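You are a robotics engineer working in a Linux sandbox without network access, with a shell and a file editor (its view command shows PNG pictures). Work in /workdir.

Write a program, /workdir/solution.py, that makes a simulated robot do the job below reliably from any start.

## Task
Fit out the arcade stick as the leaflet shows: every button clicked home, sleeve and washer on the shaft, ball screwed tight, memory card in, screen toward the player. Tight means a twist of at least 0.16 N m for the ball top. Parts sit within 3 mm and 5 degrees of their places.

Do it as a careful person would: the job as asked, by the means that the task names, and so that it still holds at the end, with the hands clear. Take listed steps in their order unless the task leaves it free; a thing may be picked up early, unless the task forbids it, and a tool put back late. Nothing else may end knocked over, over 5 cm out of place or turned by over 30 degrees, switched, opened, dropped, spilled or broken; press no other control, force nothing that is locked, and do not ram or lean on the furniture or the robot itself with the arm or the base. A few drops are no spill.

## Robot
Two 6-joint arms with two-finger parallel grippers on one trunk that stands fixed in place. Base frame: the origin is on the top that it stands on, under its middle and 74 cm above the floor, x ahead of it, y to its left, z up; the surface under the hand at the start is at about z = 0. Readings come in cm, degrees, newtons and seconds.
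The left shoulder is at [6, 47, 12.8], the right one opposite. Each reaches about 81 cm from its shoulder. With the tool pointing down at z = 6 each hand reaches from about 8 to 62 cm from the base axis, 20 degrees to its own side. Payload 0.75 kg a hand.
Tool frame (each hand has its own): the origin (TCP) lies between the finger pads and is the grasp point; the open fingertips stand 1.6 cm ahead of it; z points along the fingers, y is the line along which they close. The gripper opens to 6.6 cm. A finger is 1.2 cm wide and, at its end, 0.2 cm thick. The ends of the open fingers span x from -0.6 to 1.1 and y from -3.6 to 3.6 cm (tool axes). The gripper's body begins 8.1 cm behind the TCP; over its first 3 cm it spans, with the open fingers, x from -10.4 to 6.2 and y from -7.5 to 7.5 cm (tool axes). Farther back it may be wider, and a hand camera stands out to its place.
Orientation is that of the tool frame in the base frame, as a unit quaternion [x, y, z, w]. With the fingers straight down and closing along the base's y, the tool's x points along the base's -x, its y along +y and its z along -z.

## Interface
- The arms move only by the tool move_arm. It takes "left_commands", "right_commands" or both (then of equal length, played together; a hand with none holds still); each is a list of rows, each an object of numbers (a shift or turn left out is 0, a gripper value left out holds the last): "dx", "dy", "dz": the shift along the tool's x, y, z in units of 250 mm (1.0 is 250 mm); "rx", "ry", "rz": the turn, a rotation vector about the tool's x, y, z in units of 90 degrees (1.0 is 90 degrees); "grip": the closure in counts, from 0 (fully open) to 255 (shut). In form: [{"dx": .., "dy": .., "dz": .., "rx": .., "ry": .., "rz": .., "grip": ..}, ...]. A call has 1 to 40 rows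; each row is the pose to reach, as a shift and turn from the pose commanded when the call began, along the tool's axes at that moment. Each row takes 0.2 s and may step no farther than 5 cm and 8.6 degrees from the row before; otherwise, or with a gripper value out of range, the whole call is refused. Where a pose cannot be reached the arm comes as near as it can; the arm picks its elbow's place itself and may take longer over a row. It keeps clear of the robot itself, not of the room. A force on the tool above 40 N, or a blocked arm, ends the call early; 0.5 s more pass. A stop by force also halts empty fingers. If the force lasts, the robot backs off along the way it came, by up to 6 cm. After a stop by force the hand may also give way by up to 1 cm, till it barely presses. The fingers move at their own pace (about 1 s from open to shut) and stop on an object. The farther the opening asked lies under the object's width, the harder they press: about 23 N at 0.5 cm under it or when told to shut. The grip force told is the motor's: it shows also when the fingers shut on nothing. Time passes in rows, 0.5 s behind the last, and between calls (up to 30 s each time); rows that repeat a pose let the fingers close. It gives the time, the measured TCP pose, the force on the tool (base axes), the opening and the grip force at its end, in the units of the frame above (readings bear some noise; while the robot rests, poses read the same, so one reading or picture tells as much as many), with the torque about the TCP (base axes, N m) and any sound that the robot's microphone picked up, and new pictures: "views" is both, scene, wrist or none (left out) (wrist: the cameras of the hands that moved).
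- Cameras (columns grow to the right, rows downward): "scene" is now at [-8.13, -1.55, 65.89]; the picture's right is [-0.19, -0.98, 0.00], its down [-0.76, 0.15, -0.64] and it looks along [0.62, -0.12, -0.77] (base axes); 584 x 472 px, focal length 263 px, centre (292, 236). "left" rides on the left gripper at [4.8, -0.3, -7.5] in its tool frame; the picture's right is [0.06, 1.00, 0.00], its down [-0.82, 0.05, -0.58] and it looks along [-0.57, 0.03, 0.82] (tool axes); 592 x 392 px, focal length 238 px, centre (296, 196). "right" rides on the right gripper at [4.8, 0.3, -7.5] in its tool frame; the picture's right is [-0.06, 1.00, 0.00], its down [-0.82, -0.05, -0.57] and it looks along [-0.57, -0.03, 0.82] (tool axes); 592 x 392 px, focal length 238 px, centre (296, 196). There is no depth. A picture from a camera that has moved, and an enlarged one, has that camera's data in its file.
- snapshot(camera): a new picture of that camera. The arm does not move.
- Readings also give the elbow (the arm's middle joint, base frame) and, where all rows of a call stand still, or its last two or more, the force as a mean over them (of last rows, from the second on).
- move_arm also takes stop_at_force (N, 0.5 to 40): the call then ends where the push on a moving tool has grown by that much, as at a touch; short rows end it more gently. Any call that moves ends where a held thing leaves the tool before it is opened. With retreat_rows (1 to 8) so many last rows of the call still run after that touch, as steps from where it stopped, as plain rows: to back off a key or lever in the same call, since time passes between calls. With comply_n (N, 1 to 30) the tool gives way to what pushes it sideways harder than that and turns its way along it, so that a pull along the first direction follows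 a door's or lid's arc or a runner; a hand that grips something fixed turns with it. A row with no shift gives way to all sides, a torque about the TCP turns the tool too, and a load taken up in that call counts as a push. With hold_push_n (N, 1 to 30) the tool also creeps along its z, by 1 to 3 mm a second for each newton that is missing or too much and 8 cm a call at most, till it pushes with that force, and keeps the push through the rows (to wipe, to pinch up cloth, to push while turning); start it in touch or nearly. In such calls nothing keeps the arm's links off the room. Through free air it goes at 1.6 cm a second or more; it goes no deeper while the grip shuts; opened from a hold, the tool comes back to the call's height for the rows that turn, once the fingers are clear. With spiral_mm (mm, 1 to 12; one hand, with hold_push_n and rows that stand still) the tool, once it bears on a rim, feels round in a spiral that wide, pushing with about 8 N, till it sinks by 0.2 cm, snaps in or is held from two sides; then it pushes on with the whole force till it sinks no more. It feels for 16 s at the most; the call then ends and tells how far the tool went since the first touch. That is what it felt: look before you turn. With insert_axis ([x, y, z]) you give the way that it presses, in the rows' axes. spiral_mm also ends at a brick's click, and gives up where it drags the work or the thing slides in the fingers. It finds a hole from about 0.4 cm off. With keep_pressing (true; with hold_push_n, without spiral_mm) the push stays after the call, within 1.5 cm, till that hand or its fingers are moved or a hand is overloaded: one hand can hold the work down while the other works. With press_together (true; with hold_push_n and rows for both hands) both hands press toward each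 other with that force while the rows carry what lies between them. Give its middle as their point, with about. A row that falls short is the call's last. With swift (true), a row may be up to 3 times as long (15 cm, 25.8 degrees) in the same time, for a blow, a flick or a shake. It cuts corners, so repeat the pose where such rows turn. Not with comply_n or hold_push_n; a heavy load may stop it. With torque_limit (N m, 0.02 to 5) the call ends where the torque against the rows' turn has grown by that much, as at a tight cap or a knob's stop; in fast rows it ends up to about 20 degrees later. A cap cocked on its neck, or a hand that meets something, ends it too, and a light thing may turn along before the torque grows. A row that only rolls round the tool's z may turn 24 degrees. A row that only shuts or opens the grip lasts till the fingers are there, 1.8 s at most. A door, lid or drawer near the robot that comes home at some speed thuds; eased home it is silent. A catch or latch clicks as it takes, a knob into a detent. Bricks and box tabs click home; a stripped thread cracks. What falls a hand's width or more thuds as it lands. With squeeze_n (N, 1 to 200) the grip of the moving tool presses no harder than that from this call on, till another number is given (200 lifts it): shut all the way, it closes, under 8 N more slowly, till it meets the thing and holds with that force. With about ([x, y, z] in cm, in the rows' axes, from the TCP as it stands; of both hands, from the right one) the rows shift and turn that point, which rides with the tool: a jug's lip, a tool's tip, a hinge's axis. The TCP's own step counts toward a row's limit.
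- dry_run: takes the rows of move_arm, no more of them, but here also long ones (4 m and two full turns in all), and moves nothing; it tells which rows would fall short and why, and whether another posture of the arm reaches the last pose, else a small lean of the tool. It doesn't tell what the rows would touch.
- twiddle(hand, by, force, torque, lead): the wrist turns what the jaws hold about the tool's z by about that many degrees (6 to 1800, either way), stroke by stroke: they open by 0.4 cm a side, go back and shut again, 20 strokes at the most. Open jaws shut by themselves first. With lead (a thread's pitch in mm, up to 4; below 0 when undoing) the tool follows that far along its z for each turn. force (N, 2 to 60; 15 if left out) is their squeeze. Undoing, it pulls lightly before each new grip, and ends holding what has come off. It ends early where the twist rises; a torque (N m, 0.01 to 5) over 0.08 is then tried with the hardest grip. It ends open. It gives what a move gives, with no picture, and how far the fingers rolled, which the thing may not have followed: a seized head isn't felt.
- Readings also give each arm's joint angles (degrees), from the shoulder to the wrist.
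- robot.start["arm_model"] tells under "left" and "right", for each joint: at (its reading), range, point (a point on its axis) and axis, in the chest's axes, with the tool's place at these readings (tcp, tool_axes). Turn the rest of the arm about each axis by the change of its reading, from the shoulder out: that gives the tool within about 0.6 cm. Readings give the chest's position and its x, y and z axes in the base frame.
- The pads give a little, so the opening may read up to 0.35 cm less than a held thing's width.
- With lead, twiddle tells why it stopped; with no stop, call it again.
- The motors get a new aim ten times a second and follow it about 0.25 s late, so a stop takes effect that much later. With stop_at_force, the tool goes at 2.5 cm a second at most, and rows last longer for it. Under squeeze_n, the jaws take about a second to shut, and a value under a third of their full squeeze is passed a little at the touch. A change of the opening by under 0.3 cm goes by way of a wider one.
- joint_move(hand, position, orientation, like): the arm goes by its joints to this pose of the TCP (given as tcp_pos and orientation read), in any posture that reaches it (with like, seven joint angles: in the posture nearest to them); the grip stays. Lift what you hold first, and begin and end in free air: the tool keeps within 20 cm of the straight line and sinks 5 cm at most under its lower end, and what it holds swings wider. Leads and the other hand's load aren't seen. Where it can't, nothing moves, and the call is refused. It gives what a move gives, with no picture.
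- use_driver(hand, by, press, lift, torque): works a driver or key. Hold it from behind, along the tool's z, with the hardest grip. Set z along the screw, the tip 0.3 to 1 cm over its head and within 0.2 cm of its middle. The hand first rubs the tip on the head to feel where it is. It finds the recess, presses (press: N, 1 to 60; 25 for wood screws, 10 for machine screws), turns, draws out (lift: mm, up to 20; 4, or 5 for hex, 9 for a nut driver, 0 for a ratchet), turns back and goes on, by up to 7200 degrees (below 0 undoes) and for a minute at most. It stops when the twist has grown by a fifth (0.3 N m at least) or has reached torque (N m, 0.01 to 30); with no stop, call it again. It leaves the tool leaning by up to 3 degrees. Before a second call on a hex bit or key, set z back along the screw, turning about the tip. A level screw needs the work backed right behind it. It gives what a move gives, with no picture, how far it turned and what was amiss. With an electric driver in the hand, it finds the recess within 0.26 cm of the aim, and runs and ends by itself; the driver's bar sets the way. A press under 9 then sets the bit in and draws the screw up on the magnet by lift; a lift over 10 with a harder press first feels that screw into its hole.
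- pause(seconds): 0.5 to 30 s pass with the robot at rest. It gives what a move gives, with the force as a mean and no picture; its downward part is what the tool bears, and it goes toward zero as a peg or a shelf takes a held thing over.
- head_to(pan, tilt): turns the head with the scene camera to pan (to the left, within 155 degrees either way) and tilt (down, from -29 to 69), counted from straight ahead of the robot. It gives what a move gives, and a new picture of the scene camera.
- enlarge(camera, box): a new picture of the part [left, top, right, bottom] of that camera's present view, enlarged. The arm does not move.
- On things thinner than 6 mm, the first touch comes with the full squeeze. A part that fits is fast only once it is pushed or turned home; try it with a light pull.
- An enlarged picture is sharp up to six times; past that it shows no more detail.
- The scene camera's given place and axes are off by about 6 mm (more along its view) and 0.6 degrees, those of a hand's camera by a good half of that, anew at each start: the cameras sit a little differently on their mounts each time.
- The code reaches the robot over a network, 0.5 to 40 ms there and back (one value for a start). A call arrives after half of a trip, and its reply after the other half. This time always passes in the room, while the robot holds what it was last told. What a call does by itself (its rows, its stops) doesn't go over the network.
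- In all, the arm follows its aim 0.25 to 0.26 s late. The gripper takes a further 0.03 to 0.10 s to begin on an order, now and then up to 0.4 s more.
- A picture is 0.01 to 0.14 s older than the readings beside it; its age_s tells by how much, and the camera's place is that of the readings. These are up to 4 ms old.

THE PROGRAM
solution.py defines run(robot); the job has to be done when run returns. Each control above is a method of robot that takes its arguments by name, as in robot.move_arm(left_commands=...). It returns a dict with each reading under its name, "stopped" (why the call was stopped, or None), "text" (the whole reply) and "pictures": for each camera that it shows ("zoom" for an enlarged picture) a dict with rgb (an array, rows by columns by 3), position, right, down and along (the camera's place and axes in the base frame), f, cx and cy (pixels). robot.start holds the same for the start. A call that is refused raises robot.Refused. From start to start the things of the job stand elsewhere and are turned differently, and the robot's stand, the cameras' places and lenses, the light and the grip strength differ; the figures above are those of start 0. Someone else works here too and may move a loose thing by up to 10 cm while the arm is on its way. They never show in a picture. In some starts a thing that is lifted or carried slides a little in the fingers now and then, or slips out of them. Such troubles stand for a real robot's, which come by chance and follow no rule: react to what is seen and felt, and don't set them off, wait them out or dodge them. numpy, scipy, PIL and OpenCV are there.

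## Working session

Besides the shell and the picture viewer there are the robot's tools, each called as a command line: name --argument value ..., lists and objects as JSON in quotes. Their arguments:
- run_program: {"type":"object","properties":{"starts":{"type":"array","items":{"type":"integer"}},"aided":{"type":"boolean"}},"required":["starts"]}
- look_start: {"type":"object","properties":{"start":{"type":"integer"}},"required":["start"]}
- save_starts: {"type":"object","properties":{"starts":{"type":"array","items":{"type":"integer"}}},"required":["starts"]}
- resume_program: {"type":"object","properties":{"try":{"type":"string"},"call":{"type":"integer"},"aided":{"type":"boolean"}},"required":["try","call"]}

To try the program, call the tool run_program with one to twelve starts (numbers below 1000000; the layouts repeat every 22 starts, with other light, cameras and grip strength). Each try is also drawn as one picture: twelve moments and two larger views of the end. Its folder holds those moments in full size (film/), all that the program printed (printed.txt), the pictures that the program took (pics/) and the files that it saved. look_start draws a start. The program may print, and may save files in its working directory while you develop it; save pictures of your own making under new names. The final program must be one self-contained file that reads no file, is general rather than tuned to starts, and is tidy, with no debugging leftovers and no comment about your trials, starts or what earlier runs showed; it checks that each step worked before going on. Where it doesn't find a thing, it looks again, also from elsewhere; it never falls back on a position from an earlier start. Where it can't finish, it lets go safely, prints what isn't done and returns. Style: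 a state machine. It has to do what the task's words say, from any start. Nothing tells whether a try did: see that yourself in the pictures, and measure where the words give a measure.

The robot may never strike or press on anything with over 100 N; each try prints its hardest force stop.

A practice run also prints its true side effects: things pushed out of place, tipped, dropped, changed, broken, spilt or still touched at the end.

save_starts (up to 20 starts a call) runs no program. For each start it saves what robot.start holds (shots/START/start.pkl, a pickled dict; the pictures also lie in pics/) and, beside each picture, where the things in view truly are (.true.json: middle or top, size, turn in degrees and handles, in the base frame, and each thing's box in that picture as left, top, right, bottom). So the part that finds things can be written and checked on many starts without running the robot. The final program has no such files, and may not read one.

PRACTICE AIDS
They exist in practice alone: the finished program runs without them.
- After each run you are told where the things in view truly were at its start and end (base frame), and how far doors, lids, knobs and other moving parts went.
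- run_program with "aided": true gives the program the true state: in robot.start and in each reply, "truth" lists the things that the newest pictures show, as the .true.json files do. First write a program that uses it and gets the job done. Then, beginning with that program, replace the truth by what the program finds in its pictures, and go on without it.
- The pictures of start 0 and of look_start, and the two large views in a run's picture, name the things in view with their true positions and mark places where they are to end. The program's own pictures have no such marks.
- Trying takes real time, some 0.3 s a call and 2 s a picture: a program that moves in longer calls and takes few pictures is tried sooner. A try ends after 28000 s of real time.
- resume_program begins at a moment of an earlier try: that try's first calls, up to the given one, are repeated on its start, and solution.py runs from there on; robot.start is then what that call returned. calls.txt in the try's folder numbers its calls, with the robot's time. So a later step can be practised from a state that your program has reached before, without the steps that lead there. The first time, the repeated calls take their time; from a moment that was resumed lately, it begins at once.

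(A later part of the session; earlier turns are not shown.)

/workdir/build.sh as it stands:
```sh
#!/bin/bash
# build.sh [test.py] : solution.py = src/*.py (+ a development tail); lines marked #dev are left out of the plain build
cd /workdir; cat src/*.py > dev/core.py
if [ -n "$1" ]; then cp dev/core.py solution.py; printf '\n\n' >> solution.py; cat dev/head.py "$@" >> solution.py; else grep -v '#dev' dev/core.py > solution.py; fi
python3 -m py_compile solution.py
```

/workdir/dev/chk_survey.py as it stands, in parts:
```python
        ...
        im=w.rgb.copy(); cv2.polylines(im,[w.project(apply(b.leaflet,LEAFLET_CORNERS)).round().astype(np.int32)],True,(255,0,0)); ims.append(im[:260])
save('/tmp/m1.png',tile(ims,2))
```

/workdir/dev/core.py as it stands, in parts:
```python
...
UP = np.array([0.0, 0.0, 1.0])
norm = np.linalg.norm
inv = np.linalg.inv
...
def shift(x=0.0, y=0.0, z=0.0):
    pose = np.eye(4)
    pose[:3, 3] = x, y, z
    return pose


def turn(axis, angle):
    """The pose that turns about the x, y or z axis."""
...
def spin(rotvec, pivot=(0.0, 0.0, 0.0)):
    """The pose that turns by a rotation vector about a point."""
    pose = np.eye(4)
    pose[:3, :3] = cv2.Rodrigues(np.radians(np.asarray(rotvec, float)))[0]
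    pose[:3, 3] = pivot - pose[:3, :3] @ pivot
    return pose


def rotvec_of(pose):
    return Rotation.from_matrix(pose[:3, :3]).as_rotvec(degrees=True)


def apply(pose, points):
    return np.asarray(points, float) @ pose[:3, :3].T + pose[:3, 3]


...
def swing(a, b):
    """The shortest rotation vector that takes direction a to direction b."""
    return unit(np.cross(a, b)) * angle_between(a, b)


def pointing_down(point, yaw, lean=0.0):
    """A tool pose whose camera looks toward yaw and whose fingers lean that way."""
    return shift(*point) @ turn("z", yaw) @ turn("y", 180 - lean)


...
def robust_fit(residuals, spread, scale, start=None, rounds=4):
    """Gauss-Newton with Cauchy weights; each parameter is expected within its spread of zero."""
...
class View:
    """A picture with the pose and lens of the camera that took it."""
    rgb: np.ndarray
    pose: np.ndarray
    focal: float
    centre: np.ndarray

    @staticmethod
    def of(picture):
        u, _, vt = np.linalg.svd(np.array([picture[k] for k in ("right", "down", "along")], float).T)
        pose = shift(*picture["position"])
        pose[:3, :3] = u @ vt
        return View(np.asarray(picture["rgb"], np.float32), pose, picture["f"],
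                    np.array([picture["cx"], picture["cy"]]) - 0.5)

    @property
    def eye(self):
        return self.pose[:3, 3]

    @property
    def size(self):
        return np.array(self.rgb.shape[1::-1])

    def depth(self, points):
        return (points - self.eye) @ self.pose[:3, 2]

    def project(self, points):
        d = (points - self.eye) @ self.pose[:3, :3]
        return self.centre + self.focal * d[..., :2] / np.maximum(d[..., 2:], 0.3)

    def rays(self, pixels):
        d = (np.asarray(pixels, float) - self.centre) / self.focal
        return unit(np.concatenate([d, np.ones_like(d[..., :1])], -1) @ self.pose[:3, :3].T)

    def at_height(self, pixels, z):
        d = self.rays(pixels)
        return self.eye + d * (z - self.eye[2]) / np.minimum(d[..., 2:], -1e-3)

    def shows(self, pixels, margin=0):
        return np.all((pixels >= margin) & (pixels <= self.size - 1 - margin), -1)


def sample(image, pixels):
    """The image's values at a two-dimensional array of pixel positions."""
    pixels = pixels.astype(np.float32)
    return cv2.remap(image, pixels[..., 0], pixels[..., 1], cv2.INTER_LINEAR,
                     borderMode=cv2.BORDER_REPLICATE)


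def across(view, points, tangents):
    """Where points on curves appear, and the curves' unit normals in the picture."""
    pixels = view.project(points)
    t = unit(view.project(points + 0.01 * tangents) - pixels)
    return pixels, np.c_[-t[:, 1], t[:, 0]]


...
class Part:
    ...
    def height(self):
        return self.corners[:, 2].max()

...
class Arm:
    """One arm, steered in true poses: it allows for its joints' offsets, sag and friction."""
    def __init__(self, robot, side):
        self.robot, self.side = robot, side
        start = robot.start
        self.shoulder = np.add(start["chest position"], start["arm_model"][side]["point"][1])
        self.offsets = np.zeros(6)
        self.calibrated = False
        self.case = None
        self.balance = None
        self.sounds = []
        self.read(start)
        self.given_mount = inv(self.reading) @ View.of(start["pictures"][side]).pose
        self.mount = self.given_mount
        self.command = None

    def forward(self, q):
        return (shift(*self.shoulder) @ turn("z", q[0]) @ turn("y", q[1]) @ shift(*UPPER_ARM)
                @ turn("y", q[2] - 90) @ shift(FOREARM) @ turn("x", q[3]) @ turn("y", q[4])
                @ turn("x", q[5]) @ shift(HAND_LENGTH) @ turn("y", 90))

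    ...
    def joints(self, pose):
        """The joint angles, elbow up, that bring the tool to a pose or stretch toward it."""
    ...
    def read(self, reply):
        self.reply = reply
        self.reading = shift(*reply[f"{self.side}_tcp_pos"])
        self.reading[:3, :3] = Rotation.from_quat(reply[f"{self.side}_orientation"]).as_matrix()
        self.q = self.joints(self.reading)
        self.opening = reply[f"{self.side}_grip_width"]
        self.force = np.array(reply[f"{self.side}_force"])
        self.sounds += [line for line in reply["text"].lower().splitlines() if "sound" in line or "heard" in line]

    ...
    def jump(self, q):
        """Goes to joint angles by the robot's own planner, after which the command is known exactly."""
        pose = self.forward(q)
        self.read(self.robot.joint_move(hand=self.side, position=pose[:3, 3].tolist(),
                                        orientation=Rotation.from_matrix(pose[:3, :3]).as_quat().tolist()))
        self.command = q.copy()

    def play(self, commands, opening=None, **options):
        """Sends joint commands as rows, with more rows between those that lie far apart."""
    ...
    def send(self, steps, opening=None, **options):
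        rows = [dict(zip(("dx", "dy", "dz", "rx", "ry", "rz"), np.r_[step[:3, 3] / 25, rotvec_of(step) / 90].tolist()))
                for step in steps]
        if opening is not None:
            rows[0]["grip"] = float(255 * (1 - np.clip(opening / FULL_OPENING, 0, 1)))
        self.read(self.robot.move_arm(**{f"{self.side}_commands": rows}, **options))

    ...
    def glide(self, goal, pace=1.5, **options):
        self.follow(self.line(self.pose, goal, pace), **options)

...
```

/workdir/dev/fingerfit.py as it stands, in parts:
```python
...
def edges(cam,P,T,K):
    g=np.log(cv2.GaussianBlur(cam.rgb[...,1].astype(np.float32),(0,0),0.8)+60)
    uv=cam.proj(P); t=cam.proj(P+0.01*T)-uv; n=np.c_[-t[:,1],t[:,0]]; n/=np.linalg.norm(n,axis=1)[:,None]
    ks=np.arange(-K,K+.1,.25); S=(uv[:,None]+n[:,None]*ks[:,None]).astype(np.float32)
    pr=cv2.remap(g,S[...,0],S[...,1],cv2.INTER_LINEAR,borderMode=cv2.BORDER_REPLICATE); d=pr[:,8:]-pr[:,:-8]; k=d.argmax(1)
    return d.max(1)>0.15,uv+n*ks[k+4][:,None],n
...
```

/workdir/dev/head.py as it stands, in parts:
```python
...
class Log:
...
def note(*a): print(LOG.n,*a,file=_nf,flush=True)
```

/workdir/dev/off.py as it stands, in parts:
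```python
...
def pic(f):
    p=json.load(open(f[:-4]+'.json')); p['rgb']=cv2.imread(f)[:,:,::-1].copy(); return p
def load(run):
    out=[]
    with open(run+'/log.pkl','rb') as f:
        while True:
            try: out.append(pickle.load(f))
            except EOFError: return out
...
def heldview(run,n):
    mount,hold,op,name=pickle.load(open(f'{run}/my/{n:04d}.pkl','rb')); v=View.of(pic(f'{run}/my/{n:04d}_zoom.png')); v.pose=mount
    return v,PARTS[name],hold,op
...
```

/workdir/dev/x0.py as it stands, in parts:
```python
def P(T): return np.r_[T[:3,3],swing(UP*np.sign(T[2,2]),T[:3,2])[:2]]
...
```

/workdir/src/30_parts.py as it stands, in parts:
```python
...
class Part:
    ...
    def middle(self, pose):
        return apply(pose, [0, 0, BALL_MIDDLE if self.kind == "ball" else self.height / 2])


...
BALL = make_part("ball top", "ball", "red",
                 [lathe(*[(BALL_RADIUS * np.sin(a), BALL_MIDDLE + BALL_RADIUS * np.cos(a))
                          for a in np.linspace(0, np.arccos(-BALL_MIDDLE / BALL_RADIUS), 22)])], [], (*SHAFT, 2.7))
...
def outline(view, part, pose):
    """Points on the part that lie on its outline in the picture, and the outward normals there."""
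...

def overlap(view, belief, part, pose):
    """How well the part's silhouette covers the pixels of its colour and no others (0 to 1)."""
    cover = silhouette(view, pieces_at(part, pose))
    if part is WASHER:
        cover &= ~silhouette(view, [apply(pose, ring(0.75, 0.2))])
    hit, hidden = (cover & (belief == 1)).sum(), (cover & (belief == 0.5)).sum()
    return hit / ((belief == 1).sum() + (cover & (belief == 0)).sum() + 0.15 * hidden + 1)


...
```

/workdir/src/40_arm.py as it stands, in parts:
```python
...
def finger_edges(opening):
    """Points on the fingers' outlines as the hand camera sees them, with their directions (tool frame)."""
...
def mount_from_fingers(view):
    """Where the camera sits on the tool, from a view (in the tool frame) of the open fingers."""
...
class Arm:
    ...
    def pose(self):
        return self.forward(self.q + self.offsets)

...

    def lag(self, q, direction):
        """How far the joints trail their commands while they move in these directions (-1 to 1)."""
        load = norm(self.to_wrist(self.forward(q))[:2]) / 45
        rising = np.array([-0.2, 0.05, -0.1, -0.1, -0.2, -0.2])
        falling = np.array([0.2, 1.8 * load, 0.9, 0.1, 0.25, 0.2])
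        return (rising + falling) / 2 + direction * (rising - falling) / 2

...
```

```bash
cd /workdir && rm /tmp/m1.png; cat > dev/lagfit.py <<'E'
from off import *
def data(run):
    Lg=load(run)
    class R: start=dict(Lg[0][3]); 
    R.start['pictures']={k:dict(p,rgb=np.zeros((2,2,3))) for k,p in R.start['pictures'].items()}
    A=Arm(R,'right'); C=None; out=[]
    for n,name,kw,r in Lg[1:]:
        if name=='joint_move' and kw['hand']=='right':
            C=shift(*kw['position']); C[:3,:3]=Rotation.from_quat(kw['orientation']).as_matrix(); A.read(r)
        elif name=='move_arm' and 'right_commands' in kw and C is not None:
            if r['stopped'] or len(kw)>1: C=None; continue
            Q=[A.joints(C)]+[A.joints(C@shift(*[w[k]*25 for k in('dx','dy','dz')])@spin([w[k]*90 for k in('rx','ry','rz')])) for w in kw['right_commands']]
            C=A.forward(Q[-1]); A.read(r); d=np.diff(Q,axis=0); run_=np.zeros(6)
            for j in range(6):
                for x in d[::-1,j]:
                    if x*run_[j]<-1e-9: break
                    run_[j]+=x
            if abs(A.force).max()<6: out.append(np.r_[A.q,A.q-Q[-1],run_])
        elif name in('twiddle',): C=None
    return np.array(out)
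runs=sorted(glob.glob('runs/00[789]_*'))+sys.argv[1:]
D=[data(r) for r in runs]; idx=np.concatenate([[k]*len(d) for k,d in enumerate(D)]); D=np.vstack(D); q=np.radians(D[:,:6])
fore=np.cos(q[:,1]+q[:,2]-np.pi/2); up=np.sin(q[:,1]+0.196)
A=Arm.__new__(Arm); A.shoulder=np.zeros(3)
T=np.array([A.forward(np.r_[0,x[1:6]]) for x in D]); hand=T[:,0,2]; cam=T[:,0,0]
import matplotlib; matplotlib.use('Agg'); import matplotlib.pyplot as plt
fig,ax=plt.subplots(2,3,figsize=(13,7))
for j,a in enumerate(ax.flat):
    x=[D[:,0],up,D[:,2],T[:,1,0],hand,D[:,5]][j]
    for s,c in((1,'r'),(-1,'b')):
        m=D[:,12+j]*s>1.2; F=np.c_[np.ones(len(D)),up,fore,hand,cam][m]; y=D[m,6+j]; w=np.linalg.lstsq(F,y,rcond=None)[0]; res=y-F@w
        print(j,s,m.sum(),w,'sd',y.std().round(2),res.std().round(2),'per run',np.array([res[idx[m]==k].mean() for k in range(len(runs))]).round(1))
        a.plot(x[m],y,c+'.',ms=3)
    a.grid()
plt.tight_layout(); plt.savefig('/tmp/m1.png',dpi=80)
E
./py dev/lagfit.py
```

```text
Traceback (most recent call last):
  File "/workdir/dev/lagfit.py", line 26, in <module>
    import matplotlib; matplotlib.use('Agg'); import matplotlib.pyplot as plt
    ^^^^^^^^^^^^^^^^^
ModuleNotFoundError: No module named 'matplotlib'
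```

```bash
cd /workdir && sed -i '/matplotlib/d; /plt\./d; /a\.plot/d; /a\.grid/d; s/for j,a in enumerate(ax.flat):/for j in range(6):/' dev/lagfit.py && cat >> dev/lagfit.py <<'E'
for j in (1,2):
  for s in (1,-1):
    m=(D[:,12+j]*s>1.2); print(j,s,[f'{lo}:{D[k,6+j].mean():.2f}±{D[k,6+j].std():.2f}' for lo in range(-40,150,15) for k in [m&(D[:,j]>lo)&(D[:,j]<lo+15)] if k.sum()>1])
E
./py dev/lagfit.py 2>/dev/null
```

```text
0 1 61 [ 0.45  0.01 -0.62  0.25  0.04] sd 0.1 0.09 per run [-0.  -0.1  0.1  0.  -0.   0.   0.  -0.   0.  -0.1  0.   0.  -0.   0.   0.1 -0. ]
0 -1 99 [ 0.11 -0.02  0.05 -0.02  0.  ] sd 0.12 0.12 per run [-0.   0.1 -0.1 -0.  -0.  -0.   0.   0.   0.1  0.   0.  -0.  -0.  -0.   0.  -0.1]
1 1 210 [-0.53  0.36  0.63  0.26  0.04] sd 0.2 0.16 per run [ 0.   0.1  0.  -0.1  0.1 -0.  -0.1 -0.   0.  -0.1 -0.   0.   0.1  0.  -0.1 -0. ]
1 -1 104 [0.94 1.52 0.7  0.34 0.07] sd 0.48 0.19 per run [-0.  -0.  -0.1 -0.1 -0.1  0.1 -0.  -0.1  0.   0.1 -0.   0.   0.1 -0.  -0.   0. ]
2 1 447 [-0.34  0.17  0.15  0.   -0.07] sd 0.25 0.25 per run [ 0.1  0.  -0.1  0.1 -0.1  0.  -0.  -0.1  0.1 -0.  -0.  -0.  -0.1  0.1  0.   0.1]
2 -1 137 [ 0.92 -0.01  0.   -0.29  0.14] sd 0.32 0.32 per run [-0.1 -0.1  0.   0.1  0.1 -0.1  0.   0.  -0.1  0.3  0.1 -0.  -0.2 -0.2  0.2 -0.1]
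3 1 5 [ 1.33  2.87 -2.69 -5.31 -1.94] sd 0.08 0.0 per run [nan nan nan nan nan nan nan nan nan nan nan nan -0. -0.  0. nan]
3 -1 12 [-2.21 -0.86  3.13  0.65  0.41] sd 0.15 0.07 per run [ nan  nan  nan  nan  nan  nan  nan  nan  nan  nan  nan  nan -0.   0.1 -0.  -0. ]
4 1 153 [-0.77 -0.08  0.64  0.4  -0.  ] sd 0.23 0.23 per run [ 0.   0.   0.1 -0.1 -0.1  0.   0.  -0.   0.1 -0.1  0.1  0.   0.   0.2 -0.1 -0. ]
4 -1 427 [-0.05 -0.14  0.39  0.35  0.03] sd 0.23 0.23 per run [ 0.  -0.   0.  -0.   0.1 -0.   0.   0.1 -0.1  0.   0.  -0.   0.1 -0.2 -0.  -0. ]
5 1 100 [ 0.42  0.03 -0.65  0.02  0.  ] sd 0.2 0.19 per run [ 0.1  0.   0.1 -0.1 -0.1 -0.  -0.1 -0.   0.  -0.   0.1  0.1 -0.1 -0.   0.1  0. ]
5 -1 68 [-0.95 -0.1   1.23  0.32  0.1 ] sd 0.2 0.2 per run [ 0.  -0.2 -0.   0.   0.   0.1  0.2  0.1  0.  -0.1 -0.  -0.  -0.1  0.  -0.  -0.2]
1 1 ['-10:0.10±0.14', '5:0.19±0.15', '20:0.23±0.21', '35:0.44±0.21', '50:0.30±0.03']
1 -1 ['-10:1.82±0.19', '5:2.09±0.22', '20:2.63±0.15', '35:2.93±0.25', '50:2.90±0.08']
2 1 ['35:0.23±0.31', '50:-0.10±0.29', '65:0.03±0.34', '80:-0.11±0.24', '95:-0.09±0.21', '110:-0.07±0.20', '125:-0.12±0.12']
2 -1 ['35:0.55±0.66', '50:0.77±0.45', '65:0.84±0.23', '80:0.79±0.22', '95:0.78±0.23', '110:0.83±0.14', '125:0.68±0.18']
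```

```bash
cd /workdir && cat > dev/t4.py <<'E'
def run(robot):
    robot=Log(robot); A=Arm(robot,'right')
    G=pointing_down((29,-5,11),60); A.jump(A.joints(shift(z=8)@G)); A.glide(shift(z=2)@G); G=A.forward(A.command)
    def show(tag,o): 
        o=np.array(o)
        for k,n in enumerate('xyz'): note(tag,n,' '.join(f'{v:3.0f}' for v in 100*o[:,k]))
        note(tag,'tilt',' '.join(f'{v:3.0f}' for v in 10*o[:,4]))
    rel=lambda:np.r_[(inv(G)@A.pose)[:3,3],rotvec_of(inv(G)@A.pose)]
    o=[]
    for k in range(8): A.play([A.command]); o.append(rel())
    show('still',o)
    for ax in range(3):
        o=[]
        for k in list(range(1,9))+list(range(7,-9,-1))+list(range(-7,1)):
            A.play([A.joints(G@shift(*np.eye(3)[ax]*0.05*k))]); o.append(rel())
        show('xyz'[ax],o)
E
./build.sh dev/x0.py dev/t4.py
```

```text
(no output)
```

run_program --starts '[5]' --aided true

```text
start 5: the program ran to its end; ended at 80 s after 106 calls; force stops 0; side effects: none; picture: runs/010_start5/film.png
truly, at the start (base frame, cm): arcade stick case middle [27.8, -13.4, 4.5], turned -89.0 degrees; shaft sleeve middle [8.6, -18.0, 1.3], turned -26.0 degrees; dust washer middle [23.5, 10.6, 1.9], turned -94.0 degrees; memory card middle [38.1, 9.7, 3.3], turned -110.0 degrees; large red button middle [13.1, -30.5, 1.5], turned 118.0 degrees; large yellow button middle [29.9, -32.2, 1.5], turned -99.0 degrees; large green button middle [25.8, -46.8, 1.5], turned -52.0 degrees; large blue button middle [53.7, -43.9, 1.5], turned -171.0 degrees; large white button middle [40.0, -36.1, 1.5], turned 150.0 degrees; large purple button middle [13.5, -11.0, 1.5], turned 54.0 degrees; small orange button middle [25.0, -38.8, 1.5], turned 1.0 degrees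; small pink button middle [40.8, -17.1, 1.5], turned -130.0 degrees; ball top middle [11.2, 2.7, 1.6], turned -14.0 degrees; leaflet middle [59.2, 53.0, 13.3], turned -90.0 degrees; red scrap tray middle [36.3, 34.0, 1.3], turned -90.0 degrees; new fan middle [23.3, 35.5, 2.8], turned -90.0 degrees
truly, at the end (base frame, cm): arcade stick case middle [27.8, -13.4, 4.5], turned -89.0 degrees; shaft sleeve middle [8.6, -18.0, 1.3], turned -26.0 degrees; dust washer middle [23.5, 10.6, 1.9], turned -94.0 degrees; memory card middle [38.1, 9.7, 3.3], turned -110.0 degrees; large red button middle [13.1, -30.5, 1.5], turned 118.0 degrees; large yellow button middle [29.9, -32.2, 1.5], turned -99.0 degrees; large green button middle [25.8, -46.8, 1.5], turned -52.0 degrees; large white button middle [40.0, -36.1, 1.5], turned 150.0 degrees; large purple button middle [13.5, -11.0, 1.5], turned 54.0 degrees; small orange button middle [25.0, -38.8, 1.5], turned 1.0 degrees; small pink button middle [40.8, -17.1, 1.5], turned -130.0 degrees; ball top middle [11.2, 2.7, 1.6], turned -14.0 degrees; peg holder middle [23.5, 10.6, 1.2], turned -94.0 degrees; leaflet middle [59.2, 53.0, 13.3], turned -90.0 degrees; leaflet middle [57.4, -10.2, 13.3], turned -87.0 degrees; red scrap tray middle [36.3, 34.0, 1.3], turned -90.0 degrees
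```

```bash
cd /workdir && cat runs/010_start5/notes.txt
```

```text
10 still x   5   4   5   6   8   6   8   8
10 still y -12 -11 -12 -12 -11 -12 -11 -11
10 still z  19  34  53  56  58  61  62  64
10 still tilt   8   7   7   7   7   7   8   8
42 x x   9  16  16  23  32  32  42  44  45  46  46  45  44  40  38  29  27  19  18   9   8   1  -1  -9 -11 -11 -11 -11 -11  -5   1   3
42 x y -11 -11 -11  -9 -10  -9  -9  -9  -9  -8  -8  -9  -8  -8  -7  -6  -6  -5  -6  -5  -6  -5  -6  -6  -5  -5  -5  -5  -5  -4  -4  -4
42 x z  66  79  80  92 104 106 117 118 119 120 120 119 118 113 109 100  98  85  84  73  72  60  59  60  59  59  59  61  62  73  85  86
42 x tilt   8   9   9  11  12  13  14  14  14  14  14  14  14  14  13  12  11  10  10   8   7   7   7   7   7   7   7   7   7   9  10  10
74 y x   4   4   5   6   7   7   7   8  10  10  11  13  13  13  11  11  11  14  14  14  14  14  15  12  12  12  12  11  11  11  10  11
74 y y  -4  -4  -0   5   6  11  17  24  24  25  25  25  25  25  18  18  13   8   2  -3 -13 -14 -20 -26 -26 -26 -26 -27 -27 -26 -21 -20
74 y z  87  88  88  90  91  92  93  94  95  96  96  97  98  98 100 101 101 101 102 102 104 105 103 103 103 103 102 102 101 101 102 102
74 y tilt  10  10  11  11  11  11  11  11  11  11  12  12  12  12  12  12  12  12  12  12  12  12  12  12  12  12  12  12  12  12  12  12
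106 z x  11  13  14  10  11   8  10   9  10  11  11  11  15  15  16  15  15  21  26  26  26  26  25  25  24  23  22  21  20  18  16  13
106 z y -19 -14 -14 -12 -12 -11 -12 -12 -12 -11 -11 -10 -10 -10  -9  -9  -9  -9  -6  -7  -7  -7 -10 -10  -9  -7  -7  -6  -7  -8  -8  -8
106 z z 102 101 102 113 114 118 117 119 120 122 124 124 124 123 123 121 120 119 116 110 108 106 104 102 100  99  98  96  95  92  93  94
106 z tilt  12  12  12  11  11  10  10  10  10  10  10  10  12  12  13  13  12  14  14  16  16  16  16  16  16  14  14  14  14  13  13  12
```

```bash
cd /workdir && python3 - <<'E'
s=open('src/40_arm.py').read()
a=s.index("    def lag(self")
s=s[:a]+'''    @staticmethod
    def lag(q, direction):
        """How far the joints stand from their commands while they move in these directions (-1 to 1)."""
        load = np.sin(np.radians(q[1] + 11))
        rising = np.array([-0.17, 0.1 + 0.35 * load, -0.08, -0.25, -0.2, -0.25])
        falling = np.array([0.17, 1.6 + 1.5 * load, 0.8, 0.25, 0.3, 0.25])
        return (rising + falling) / 2 + direction * (rising - falling) / 2

    def follow(self, path, **options):
        """Moves through true joint angles, leading each joint by its lag, and ends without strain."""
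        commands, last, direction = [], self.q, np.zeros(6)
        for q in np.array(path) - self.offsets:
            direction = np.clip(direction + (q - last) / 0.1, -1, 1)
            commands.append(q - self.lag(q, direction))
            last = q
        self.play([*commands, commands[-1], last - self.lag(last, 0)], **options)

    def line(self, start, goal, pace):
        """Joint angles along a straight way of the tool, slowing down toward its end."""
        step = inv(start) @ goal
        rotvec = rotvec_of(step)
        count = int(1.5 * max(norm(step[:3, 3]) / pace, norm(rotvec) / 7)) + 1
        shares = np.sin(np.linspace(0, np.pi / 2, count + 1)[1:])
        return [self.joints(start @ shift(*(s * step[:3, 3])) @ spin(s * rotvec)) for s in shares]

    def glide(self, goal, pace=1.0, **options):
        self.follow(self.line(self.pose, goal, pace), **options)

    def turns_to(self, point, target):
        """The turns of waist, shoulder and elbow that bring a point of the tool to a nearby target."""
        here = apply(self.pose, point)
        levers = np.array([apply(self.forward(self.q + self.offsets + 0.1 * d), point) - here for d in np.eye(6)[:3]]) / 0.1
        return np.linalg.solve(levers.T, target - here), levers

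    def aim(self, point, target, tolerance):
        """Nudges waist and elbow till the shoulder alone can lower a point of the tool onto a target."""
        for _ in range(8):
            turns, levers = self.turns_to(point, target)
            turns = np.r_[turns * (np.abs(turns) * norm(levers[:, :2], axis=1) > tolerance) * [1, 0, 1], 0, 0, 0]
            if not turns.any():
                return
            way = np.sign(turns)
            verge = self.q - self.lag(self.q, 0.7 * way)
            self.play([verge + way * np.maximum(0, way * (self.command - verge)) + 0.8 * turns])

    def lower(self, point, height):
        """Lowers a point of the tool a little by the shoulder alone; gives how far it stays above that height."""
        turns, levers = self.turns_to(point, apply(self.pose, point))
        drop = (height - apply(self.pose, point)[2]) / levers[1, 2] * np.eye(6)[1]
        self.follow([self.q + self.offsets + share * drop for share in (0.25, 0.5, 0.7, 0.85, 1)])
        return apply(self.pose, point)[2] - height

    def grip(self, opening, **options):
        self.play([self.q - self.lag(self.q, 0)] * 2, opening, **options)


'''
open('src/40_arm.py','w').write(s)
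E
cat > dev/t4.py <<'E'
def run(robot):
    robot=Log(robot); A=Arm(robot,'right'); rng=np.random.default_rng(1)
    A.jump(A.joints(pointing_down((29,-15,22),60))); O={}
    for k in range(18):
        p=np.array([rng.uniform(18,36),rng.uniform(-25,-2),13.]); G=pointing_down(p,rng.uniform(0,100)); pace=(1.5,0.8,0.4)[k%3]
        e=lambda z:A.pose[:3,3]-p-[0,0,z]
        A.glide(shift(z=6)@G,3); o=[e(6)]; A.glide(shift(z=2.5)@G,pace); o.append(e(2.5)); A.play([A.command]*8); o.append(e(2.5)-o[-1])
        A.glide(shift(z=0.5)@G,pace); o.append(e(0.5)); n=LOG.n; A.aim([0,0,0],p,0.035); n=LOG.n-n; o.append(e(0.5)); A.lower([0,0,0],13); o.append(e(0)); o.append([n,*P(A.pose)[3:]])
        O.setdefault(pace,[]).append(o)
    for pace,o in O.items(): note(pace,'mean',*np.mean(o,0)); note(pace,'  sd',*np.std(o,0))
E
./build.sh dev/x0.py dev/t4.py
```

```text
(no output)
```

run_program --starts '[7]' --aided true

```text
start 7: the program crashed; ended at 3 s after 2 calls; force stops 0; side effects: none; picture: runs/011_start7/film.png
truly, at the start (base frame, cm): arcade stick case middle [27.9, -13.1, 4.5], turned -91.0 degrees; shaft sleeve middle [37.6, 7.8, 1.3], turned 62.0 degrees; dust washer middle [22.1, 10.2, 1.9], turned -95.0 degrees; memory card middle [5.6, -8.4, 3.3], turned -109.0 degrees; large red button middle [18.3, -37.8, 1.5], turned 8.0 degrees; large yellow button middle [30.6, -31.8, 1.5], turned 65.0 degrees; large green button middle [44.0, -32.6, 1.5], turned -86.0 degrees; large blue button middle [42.3, -26.1, 1.5], turned -7.0 degrees; large white button middle [44.2, -18.2, 1.5], turned 87.0 degrees; large purple button middle [38.4, -34.6, 1.5], turned -1.0 degrees; small orange button middle [44.3, -13.1, 1.5], turned 111.0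 degrees; small pink button middle [27.7, -43.5, 1.5], turned 45.0 degrees; ball top middle [36.9, 13.8, 1.6], turned 13.0 degrees; peg holder middle [22.1, 10.2, 1.2], turned -95.0 degrees; leaflet middle [58.7, -11.0, 13.3], turned -92.0 degrees; new fan middle [23.3, 35.5, 2.8], turned -90.0 degrees
truly, at the end (base frame, cm): arcade stick case middle [27.9, -13.1, 4.5], turned -91.0 degrees; shaft sleeve middle [37.6, 7.8, 1.3], turned 62.0 degrees; dust washer middle [22.1, 10.2, 1.9], turned -95.0 degrees; memory card middle [5.6, -8.4, 3.3], turned -109.0 degrees; large red button middle [18.3, -37.8, 1.5], turned 8.0 degrees; large yellow button middle [30.6, -31.8, 1.5], turned 65.0 degrees; large green button middle [44.0, -32.6, 1.5], turned -86.0 degrees; large blue button middle [42.3, -26.1, 1.5], turned -7.0 degrees; large white button middle [44.2, -18.2, 1.5], turned 87.0 degrees; large purple button middle [38.4, -34.6, 1.5], turned -1.0 degrees; small orange button middle [44.3, -13.1, 1.5], turned 111.0 degrees; small pink button middle [27.7, -43.5, 1.5], turned 45.0 degrees; ball top middle [36.9, 13.8, 1.6], turned 13.0 degrees; peg holder middle [22.1, 10.2, 1.2], turned -95.0 degrees; leaflet middle [58.7, -11.0, 13.3], turned -92.0 degrees; new fan middle [23.3, 35.5, 2.8], turned -90.0 degrees
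Traceback (most recent call last):
  File "solution.py", line 1157, in run
    A.glide(shift(z=6)@G,3); o=[e(6)]; A.glide(shift(z=2.5)@G,pace); o.append(e(2.5)); A.play([A.command]*8); o.append(e(2.5)-o[-1])
    ~~~~~~~^^^^^^^^^^^^^^^^
  File "solution.py", line 771, in glide
    self.follow(self.line(self.pose, goal, pace), **options)
    ~~~~~~~~~~~^^^^^^^^^^^^^^^^^^^^^^^^^^^^^^^^^^^^^^^^^^^^^
  File "solution.py", line 760, in follow
    self.play([*commands, commands[-1], last - self.lag(last, 0)], **options)
    ~~~~~~~~~^^^^^^^^^^^^^^^^^^^^^^^^^^^^^^^^^^^^^^^^^^^^^^^^^^^^^^^^^^^^^^^^
  File "solution.py", line 735, in play
    raise Blocked(self.reply["stopped"] or "out of reach")
<run_path>.Blocked: out of reach
```

```bash
cd /workdir && cat runs/011_start7/notes.txt
```

```text
(no output)
```

```bash
cd /workdir && sed -i 's/rng.uniform(18,36),rng.uniform(-25,-2),13./rng.uniform(18,35),rng.uniform(-25,-4),11.5/; s/A.lower(\[0,0,0\],13)/A.lower([0,0,0],11.5)/; s/A.glide(shift(z=6)@G,3); o=\[e(6)\]/A.glide(shift(z=5.5)@G,3); o=[e(5.5)]/' dev/t4.py && ./build.sh dev/x0.py dev/t4.py
```

```text
(no output)
```

run_program --starts '[7]' --aided true

```text
start 7: the program crashed; ended at 3 s after 2 calls; force stops 0; side effects: none; picture: runs/012_start7/film.png
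truly, at the start (base frame, cm): arcade stick case middle [27.9, -13.1, 4.5], turned -91.0 degrees; shaft sleeve middle [37.6, 7.8, 1.3], turned 62.0 degrees; dust washer middle [22.1, 10.2, 1.9], turned -95.0 degrees; memory card middle [5.6, -8.4, 3.3], turned -109.0 degrees; large red button middle [18.3, -37.8, 1.5], turned 8.0 degrees; large yellow button middle [30.6, -31.8, 1.5], turned 65.0 degrees; large green button middle [44.0, -32.6, 1.5], turned -86.0 degrees; large blue button middle [42.3, -26.1, 1.5], turned -7.0 degrees; large white button middle [44.2, -18.2, 1.5], turned 87.0 degrees; large purple button middle [38.4, -34.6, 1.5], turned -1.0 degrees; small orange button middle [44.3, -13.1, 1.5], turned 111.0 degrees; small pink button middle [27.7, -43.5, 1.5], turned 45.0 degrees; ball top middle [36.9, 13.8, 1.6], turned 13.0 degrees; peg holder middle [22.1, 10.2, 1.2], turned -95.0 degrees; leaflet middle [58.7, -11.0, 13.3], turned -92.0 degrees; new fan middle [23.3, 35.5, 2.8], turned -90.0 degrees
truly, at the end (base frame, cm): arcade stick case middle [27.9, -13.1, 4.5], turned -91.0 degrees; shaft sleeve middle [37.6, 7.8, 1.3], turned 62.0 degrees; dust washer middle [22.1, 10.2, 1.9], turned -95.0 degrees; memory card middle [5.6, -8.4, 3.3], turned -109.0 degrees; large red button middle [18.3, -37.8, 1.5], turned 8.0 degrees; large yellow button middle [30.6, -31.8, 1.5], turned 65.0 degrees; large green button middle [44.0, -32.6, 1.5], turned -86.0 degrees; large blue button middle [42.3, -26.1, 1.5], turned -7.0 degrees; large white button middle [44.2, -18.2, 1.5], turned 87.0 degrees; large purple button middle [38.4, -34.6, 1.5], turned -1.0 degrees; small orange button middle [44.3, -13.1, 1.5], turned 111.0 degrees; small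 pink button middle [27.7, -43.5, 1.5], turned 45.0 degrees; ball top middle [36.9, 13.8, 1.6], turned 13.0 degrees; peg holder middle [22.1, 10.2, 1.2], turned -95.0 degrees; leaflet middle [58.7, -11.0, 13.3], turned -92.0 degrees; new fan middle [23.3, 35.5, 2.8], turned -90.0 degrees
Traceback (most recent call last):
  File "solution.py", line 1157, in run
    A.glide(shift(z=5.5)@G,3); o=[e(5.5)]; A.glide(shift(z=2.5)@G,pace); o.append(e(2.5)); A.play([A.command]*8); o.append(e(2.5)-o[-1])
    ~~~~~~~^^^^^^^^^^^^^^^^^^
  File "solution.py", line 771, in glide
    self.follow(self.line(self.pose, goal, pace), **options)
    ~~~~~~~~~~~^^^^^^^^^^^^^^^^^^^^^^^^^^^^^^^^^^^^^^^^^^^^^
  File "solution.py", line 760, in follow
    self.play([*commands, commands[-1], last - self.lag(last, 0)], **options)
    ~~~~~~~~~^^^^^^^^^^^^^^^^^^^^^^^^^^^^^^^^^^^^^^^^^^^^^^^^^^^^^^^^^^^^^^^^
  File "solution.py", line 735, in play
    raise Blocked(self.reply["stopped"] or "out of reach")
<run_path>.Blocked: out of reach
```

```bash
cd /workdir && cat runs/012_start7/notes.txt
```

```text
(no output)
```

```bash
cd /workdir && cat > /tmp/a.py <<'E'
from off import *
L=load('runs/012_start7'); print(L[-1][3]['text'][:1800]); print(np.random.default_rng(1).uniform(0,1,3))
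E
./py /tmp/a.py | grep -v "^left\|^chest"
```

```text
clock: 2.6
right_tcp_pos: [27.92, -10.4, 19.38]
right_orientation: [-0.319, 0.948, -0.002, -0.003]
right_force: [-1.9, -3.7, -0.4]
right_ft_torque: [-0.08, 0.05, 0.01]
right_grip_width: 6.59
right_grasp_force: 0.0
right_joint angles: [59.1, 13.6, 0.0, 78.7, 0.1, 88.1, 21.8]
right_elbow: [12.61, -36.01, 40.6]
right hand out of reach, approached as far as the arm can: row 4 (row 4: the arm would meet the other arm; short by 1.1 cm and 4.0 degrees)
right joints allow a turn about the tool's z of: [150.0, -190.0]
head pan, tilt: [-25.2, 57.9]
[0.51 0.95 0.14]
```

```bash
cd /workdir && sed -i "s/^    A.jump(A.joints(pointing_down((29,-15,22),60)))/    L=Arm(robot,'left'); L.jump(L.joints(pointing_down((30,44,26),0))); A.jump(A.joints(pointing_down((29,-15,22),60)))/" dev/t4.py && ./build.sh dev/x0.py dev/t4.py
```

```text
(no output)
```

run_program --starts '[7]' --aided true

```text
start 7: the program ran to its end; ended at 256 s after 172 calls; force stops 0; side effects: none; picture: runs/013_start7/film.png
truly, at the start (base frame, cm): arcade stick case middle [27.9, -13.1, 4.5], turned -91.0 degrees; shaft sleeve middle [37.6, 7.8, 1.3], turned 62.0 degrees; dust washer middle [22.1, 10.2, 1.9], turned -95.0 degrees; memory card middle [5.6, -8.4, 3.3], turned -109.0 degrees; large red button middle [18.3, -37.8, 1.5], turned 8.0 degrees; large yellow button middle [30.6, -31.8, 1.5], turned 65.0 degrees; large green button middle [44.0, -32.6, 1.5], turned -86.0 degrees; large blue button middle [42.3, -26.1, 1.5], turned -7.0 degrees; large white button middle [44.2, -18.2, 1.5], turned 87.0 degrees; large purple button middle [38.4, -34.6, 1.5], turned -1.0 degrees; small orange button middle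 [44.3, -13.1, 1.5], turned 111.0 degrees; small pink button middle [27.7, -43.5, 1.5], turned 45.0 degrees; ball top middle [36.9, 13.8, 1.6], turned 13.0 degrees; peg holder middle [22.1, 10.2, 1.2], turned -95.0 degrees; leaflet middle [58.7, -11.0, 13.3], turned -92.0 degrees; new fan middle [23.3, 35.5, 2.8], turned -90.0 degrees
truly, at the end (base frame, cm): arcade stick case middle [27.9, -13.1, 4.5], turned -91.0 degrees; shaft sleeve middle [37.6, 7.8, 1.3], turned 62.0 degrees; dust washer middle [22.1, 10.2, 1.9], turned -95.0 degrees; memory card middle [5.6, -8.4, 3.3], turned -109.0 degrees; large red button middle [18.3, -37.8, 1.5], turned 8.0 degrees; large yellow button middle [30.6, -31.8, 1.5], turned 65.0 degrees; large green button middle [44.0, -32.6, 1.5], turned -86.0 degrees; large blue button middle [42.3, -26.1, 1.5], turned -7.0 degrees; large white button middle [44.2, -18.2, 1.5], turned 87.0 degrees; large purple button middle [38.4, -34.6, 1.5], turned -1.0 degrees; small orange button middle [44.3, -13.1, 1.5], turned 111.0 degrees; small pink button middle [27.7, -43.5, 1.5], turned 45.0 degrees; ball top middle [36.9, 13.8, 1.6], turned 13.0 degrees; new fan middle [23.3, 35.5, 2.8], turned -90.0 degrees; fan holder middle [23.3, 35.5, 0.9], turned -90.0 degrees; red scrap tray middle [36.3, 34.0, 1.3], turned -90.0 degrees
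```

```bash
cd /workdir && cat runs/013_start7/notes.txt
```

```text
172 1.5 mean [0.01 0.   0.11] [ 0.05 -0.03  0.12] [0.   0.01 0.01] [0.02 0.03 0.11] [0.02 0.02 0.05] [0.04 0.03 0.11] [ 5.17 -0.47  0.23]
172 1.5   sd [0.06 0.06 0.11] [0.06 0.07 0.02] [0.02 0.02 0.02] [0.08 0.05 0.07] [0.02 0.03 0.14] [0.03 0.05 0.08] [1.77 0.51 0.27]
172 0.8 mean [0.03 0.05 0.09] [0.03 0.04 0.14] [0.01 0.02 0.03] [0.01 0.02 0.14] [0.   0.01 0.12] [0.03 0.04 0.13] [ 3.17 -0.51  0.28]
172 0.8   sd [0.08 0.05 0.09] [0.07 0.11 0.04] [0.02 0.03 0.03] [0.05 0.08 0.07] [0.02 0.02 0.06] [0.03 0.02 0.07] [2.54 0.27 0.12]
172 0.4 mean [0.09 0.02 0.03] [0.04 0.08 0.11] [ 0.   -0.    0.01] [0.06 0.05 0.1 ] [0.03 0.04 0.02] [0.04 0.04 0.16] [ 5.   -0.3   0.11]
172 0.4   sd [0.05 0.04 0.07] [0.04 0.06 0.06] [0.01 0.01 0.02] [0.07 0.04 0.1 ] [0.04 0.05 0.13] [0.07 0.05 0.04] [2.24 0.21 0.19]
```

```bash
cd /workdir && sed -i 's/rising = np.array(\[-0.17, 0.1 + 0.35 \* load/rising = np.array([-0.17, 0.35 * load/; s/0.8, 0.25, 0.3, 0.25\])/0.8, 0.25, 0.45, 0.25])/' src/40_arm.py; cat > /tmp/a.py <<'E'
from off import *
for s in (0,1,5,7):
    r=f'runs/009_start{s}'; Lg=load(r)
    class R: start=dict(Lg[0][3])
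    R.start['pictures']={k:dict(p,rgb=np.zeros((2,2,3))) for k,p in R.start['pictures'].items()}
    A=Arm(R,'right'); o=[]
    for l in open(r+'/notes.txt'):
        if 'fingers' in l:
            n,_,w=l.split(); v=View.of(pic(f'{r}/my/{int(n):04d}_right.png')); v.pose=A.given_mount
            if not o: M=mount_from_fingers(v)
            v.pose=M; light=np.log(cv2.GaussianBlur(v.rgb[...,1],(0,0),0.7)+80); P,T=finger_edges(float(w)); px,nr=across(v,P,T); t=np.arange(-6,6.1,0.1)
            pr=sample(light,px[:,None]+nr[:,None]*t[:,None]); rise=pr[:,20:]-pr[:,:-20]; d=t[rise.argmax(1)+10]*v.depth(P)/v.focal
            o.append([float(w)]+[np.median(x) for x in np.split(d,[30,44,74,104,118])])
    print(s,M[:3,3],v.focal); np.set_printoptions(precision=3); print(np.array(o))
E
./py /tmp/a.py
```

```text
0 [ 4.59  0.76 -7.64] 237.5
[[ 6.6   -0.004  0.026  0.016  0.004 -0.019 -0.035]
 [ 4.5    0.008  0.03   0.004 -0.008 -0.026 -0.024]
 [ 2.5    0.006  0.017 -0.004 -0.016 -0.041 -0.008]
 [ 1.     0.002  0.013 -0.007 -0.013 -0.03   0.005]]
1 [ 3.921  0.187 -6.592] 237.5
[[ 6.61   0.004  0.057  0.017  0.003 -0.    -0.019]
 [ 4.49  -0.008  0.034  0.023 -0.014 -0.017 -0.009]
 [ 2.49  -0.018  0.013  0.015 -0.02  -0.022 -0.   ]
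 [ 0.99  -0.023 -0.002  0.011 -0.02  -0.024  0.009]]
5 [ 4.366  0.006 -7.195] 237.5
[[ 6.59  -0.012  0.004 -0.007 -0.008  0.01  -0.   ]
 [ 4.49  -0.019 -0.    -0.    -0.015 -0.     0.004]
 [ 2.5   -0.022 -0.008 -0.    -0.014  0.002  0.005]
 [ 1.01  -0.187 -0.012 -0.002 -0.008 -0.012  0.005]]
7 [ 4.109  0.201 -6.978] 237.5
[[ 6.59  -0.004 -0.016 -0.038 -0.008  0.014  0.011]
 [ 4.49  -0.011 -0.025 -0.027 -0.007  0.006  0.006]
 [ 2.5   -0.015 -0.024 -0.022 -0.004 -0.004  0.003]
 [ 1.01  -0.015 -0.02  -0.017  0.002  0.002 -0.002]]
```

```bash
cd /workdir && python3 - <<'E'
s=open('src/30_parts.py').read()
a=s.index("def overlap(")
s=s[:a]+'''def edge_strength(slopes, pixels, normals):
    """How sharply the colour changes across an outline, for each row of pixel positions."""
    return norm(sample(slopes[0], pixels) * normals[:, :1] + sample(slopes[1], pixels) * normals[:, 1:], axis=2)


def refine(view, part, pose, spread):
    """Searches within a spread of shifts and turns for the pose whose outline lies on the picture's edges."""
    pivot, spread = part.middle(pose), np.asarray(spread, float)
    grain = max(1.0, 0.02 * view.focal / norm(pivot - view.eye))
    levels = [np.log(cv2.GaussianBlur(view.rgb, (0, 0), blur * grain) + 25) * blur * grain for blur in (1.5, 0.7)]
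    coarse, fine = (np.gradient(level, axis=(1, 0)) for level in levels)

    def motion(x):
        return shift(*x[:3]) @ spin(x[3:], pivot)

    x, draws = np.zeros(6), np.random.default_rng(0).normal(size=(2000, 6)) * np.linspace(0, 1.5, 2000)[:, None] ** 0.5
    for width in (1, 0.4, 0.15):
        points, normals = outline(view, part, motion(x) @ pose)
        steps = width * spread * draws
        moved = points + steps[:, None, :3] + np.cross(np.radians(steps[:, None, 3:]), points - pivot)
        score = np.tanh(edge_strength(coarse, view.project(moved), normals) / 0.12).mean(1)
        x = x + steps[np.argmax(score - 0.008 * (((x + steps) / spread) ** 2).sum(1))]
    for reach in (4, 2.5, 1.5):
        points, normals = outline(view, part, motion(x) @ pose)
        ticks = np.linspace(-1, 1, 41)[:, None]
        pixels = view.project(points) + normals * (reach * grain * ticks)[..., None]
        strength = edge_strength(fine, pixels, normals)
        best = strength.argmax(0)
        targets = pixels[best, np.arange(len(best))]
        found = (strength.max(0) > 0.025) & (np.abs(ticks[best, 0]) < 1) & view.shows(targets, 2)
        points = apply(inv(motion(x)), points)

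        def residuals(y):
            return ((view.project(apply(motion(y), points)) - targets) * normals).sum(1)[found]

        x = robust_fit(residuals, spread, reach * grain / 3, x, 2)
    return motion(x) @ pose, float((np.abs(residuals(x)) < 0.8 * grain).sum() / len(found))


'''+s[a:]
open('src/30_parts.py','w').write(s)
E
cat > /tmp/a.py <<'E'
from off import *
rng=np.random.default_rng(0)
for f in sorted(glob.glob('runs/00[89]_*/my/????.pkl')):
    r=f[:-12]; n=int(f[-8:-4]); v,part,hold,op=heldview(r,n)
    if part.kind=='button': hold=shift(0,0,3.2)@turn('y',180)
    sp=[0.35,0.06,0.35,1,5,1] if part is not BALL else [0.35,0.06,0.35,.01,.01,.01]
    t=time.time(); h,sh=refine(v,part,hold,sp); t=time.time()-t; bad=0; E=[]
    for k in range(6):
        x=rng.normal(size=6)*sp*0.8; h2,s2=refine(v,part,shift(*x[:3])@spin(x[3:],part.middle(h))@h,sp); e=norm(h2[:3,3]-h[:3,3]); E.append(f'{e:.2f}'+(f'({s2:.2f})' if e>0.1 else ''))
    print(r[5:],n,part.name[:8],h[:3,3],swing(-UP,h[:3,2])[:2],round(sh,2),*E,f'{t:.2f}s')
E
./py /tmp/a.py
```

```text
008_start3 24 purple b [ 0.08 -0.03  2.9 ] [ 0.96 -0.43] 0.77 0.00 0.00 0.00 0.00 0.02 0.00 0.14s
008_start3 27 purple b [ 0.1  -0.02  2.84] [ 0.31 -1.14] 0.74 0.01 0.03 0.00 0.00 0.00 0.01 0.13s
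008_start3 30 purple b [ 0.1  -0.01  2.86] [ 0.19 -1.31] 0.75 0.00 0.00 0.01 0.00 0.00 0.00 0.10s
008_start3 67 white bu [0.09 0.01 2.86] [-0.35 -1.48] 0.84 0.00 0.00 0.00 0.00 0.00 0.01 0.10s
008_start3 70 white bu [0.12 0.01 2.82] [-0.41 -1.18] 0.88 0.00 0.00 0.00 0.00 0.00 0.00 0.11s
008_start3 73 white bu [0.11 0.01 2.82] [-0.33 -1.3 ] 0.86 0.00 0.00 0.01 0.01 0.00 0.00 0.10s
008_start3 110 orange b [-0.04 -0.01  3.28] [-0.18 -1.64] 0.83 0.06 0.06 0.04 0.01 0.06 0.01 0.11s
008_start3 113 orange b [-0.01 -0.01  3.25] [-0.14 -1.65] 0.87 0.00 0.00 0.01 0.01 0.01 0.01 0.10s
008_start3 116 orange b [-0.01 -0.01  3.26] [-0.16 -1.4 ] 0.79 0.00 0.00 0.06 0.00 0.00 0.00 0.11s
009_start0 47 washer [0.07 0.01 0.79] [-0.2   0.12] 0.98 0.00 0.00 0.01 0.00 0.00 0.01 0.09s
009_start0 52 washer [0.06 0.   0.8 ] [-0.75 -0.46] 0.94 0.01 0.00 0.01 0.01 0.01 0.01 0.09s
009_start0 67 ball top [0.89 0.02 1.6 ] [-0.43 21.73] 0.92 0.00 0.00 0.00 0.00 0.00 0.00 0.09s
009_start0 72 ball top [0.89 0.02 1.59] [-0.24 20.7 ] 0.89 0.00 0.00 0.00 0.00 0.00 0.00 0.09s
009_start1 45 memory c [ 0.91 -0.    5.13] [-0.04  9.42] 0.72 0.13(0.66) 0.35(0.39) 0.01 0.01 0.01 0.01 0.08s
009_start1 50 memory c [0.94 0.01 5.13] [-0.1   9.93] 0.84 0.00 0.00 0.00 0.00 0.03 0.00 0.09s
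009_start1 65 sleeve [0.66 0.   2.  ] [-0.31 34.53] 0.75 0.15(0.69) 0.01 0.00 0.07 0.01 0.06 0.09s
009_start1 70 sleeve [0.69 0.01 2.  ] [-0.31 34.92] 0.8 0.00 0.01 0.01 0.01 0.00 0.01 0.07s
009_start1 84 washer [-0.11 -0.    0.69] [ 0.02 -0.39] 0.88 0.00 0.00 0.01 0.00 0.00 0.00 0.07s
009_start1 89 washer [-0.13  0.    0.7 ] [ 0.06 -0.95] 0.75 0.00 0.00 0.02 0.01 0.00 0.01 0.08s
009_start5 44 memory c [ 3.02 -0.07  4.47] [ 0.7  35.34] 0.75 0.10 0.05 0.02 0.11(0.73) 0.02 0.07 0.08s
009_start5 50 memory c [3.   0.01 4.44] [ 0.12 34.  ] 0.69 0.01 0.01 0.01 0.02 0.02 0.07 0.06s
009_start5 65 sleeve [ 0.06 -0.02  2.99] [0.15 0.3 ] 0.84 0.01 0.02 0.00 0.02 0.00 0.00 0.07s
009_start5 70 sleeve [ 0.06 -0.01  2.99] [0.12 0.43] 0.89 0.00 0.01 0.01 0.00 0.00 0.01 0.08s
009_start5 85 washer [ 0.02 -0.    0.79] [ 0.04 10.29] 1.0 0.00 0.00 0.01 0.00 0.00 0.00 0.07s
009_start5 90 washer [ 0.03 -0.    0.78] [ 0.34 10.26] 1.0 0.01 0.00 0.01 0.01 0.00 0.01 0.07s
009_start5 108 ball top [ 0.42 -0.01  1.68] [0.09 2.05] 0.95 0.00 0.00 0.00 0.00 0.00 0.00 0.07s
009_start5 113 ball top [ 0.35 -0.01  1.65] [ 0.13 -0.43] 0.88 0.00 0.00 0.00 0.00 0.00 0.00 0.07s
009_start7 43 memory c [0.95 0.04 6.06] [-0.63 10.  ] 0.69 0.01 0.01 0.00 0.03 0.01 0.01 0.06s
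009_start7 48 memory c [0.98 0.03 6.02] [-0.6  10.38] 0.7 0.03 0.03 0.04 0.02 0.03 0.03 0.06s
009_start7 64 sleeve [ 0.32 -0.02  1.93] [ 0.28 19.76] 0.91 0.00 0.01 0.00 0.00 0.00 0.00 0.07s
009_start7 69 sleeve [ 0.33 -0.02  1.95] [ 0.31 20.62] 0.91 0.00 0.00 0.00 0.00 0.00 0.00 0.07s
009_start7 87 washer [-0.14 -0.01  0.78] [0.68 9.75] 1.0 0.00 0.00 0.01 0.01 0.01 0.00 0.07s
009_start7 92 washer [-0.13 -0.01  0.77] [0.88 9.69] 0.95 0.00 0.00 0.01 0.00 0.00 0.00 0.07s
```

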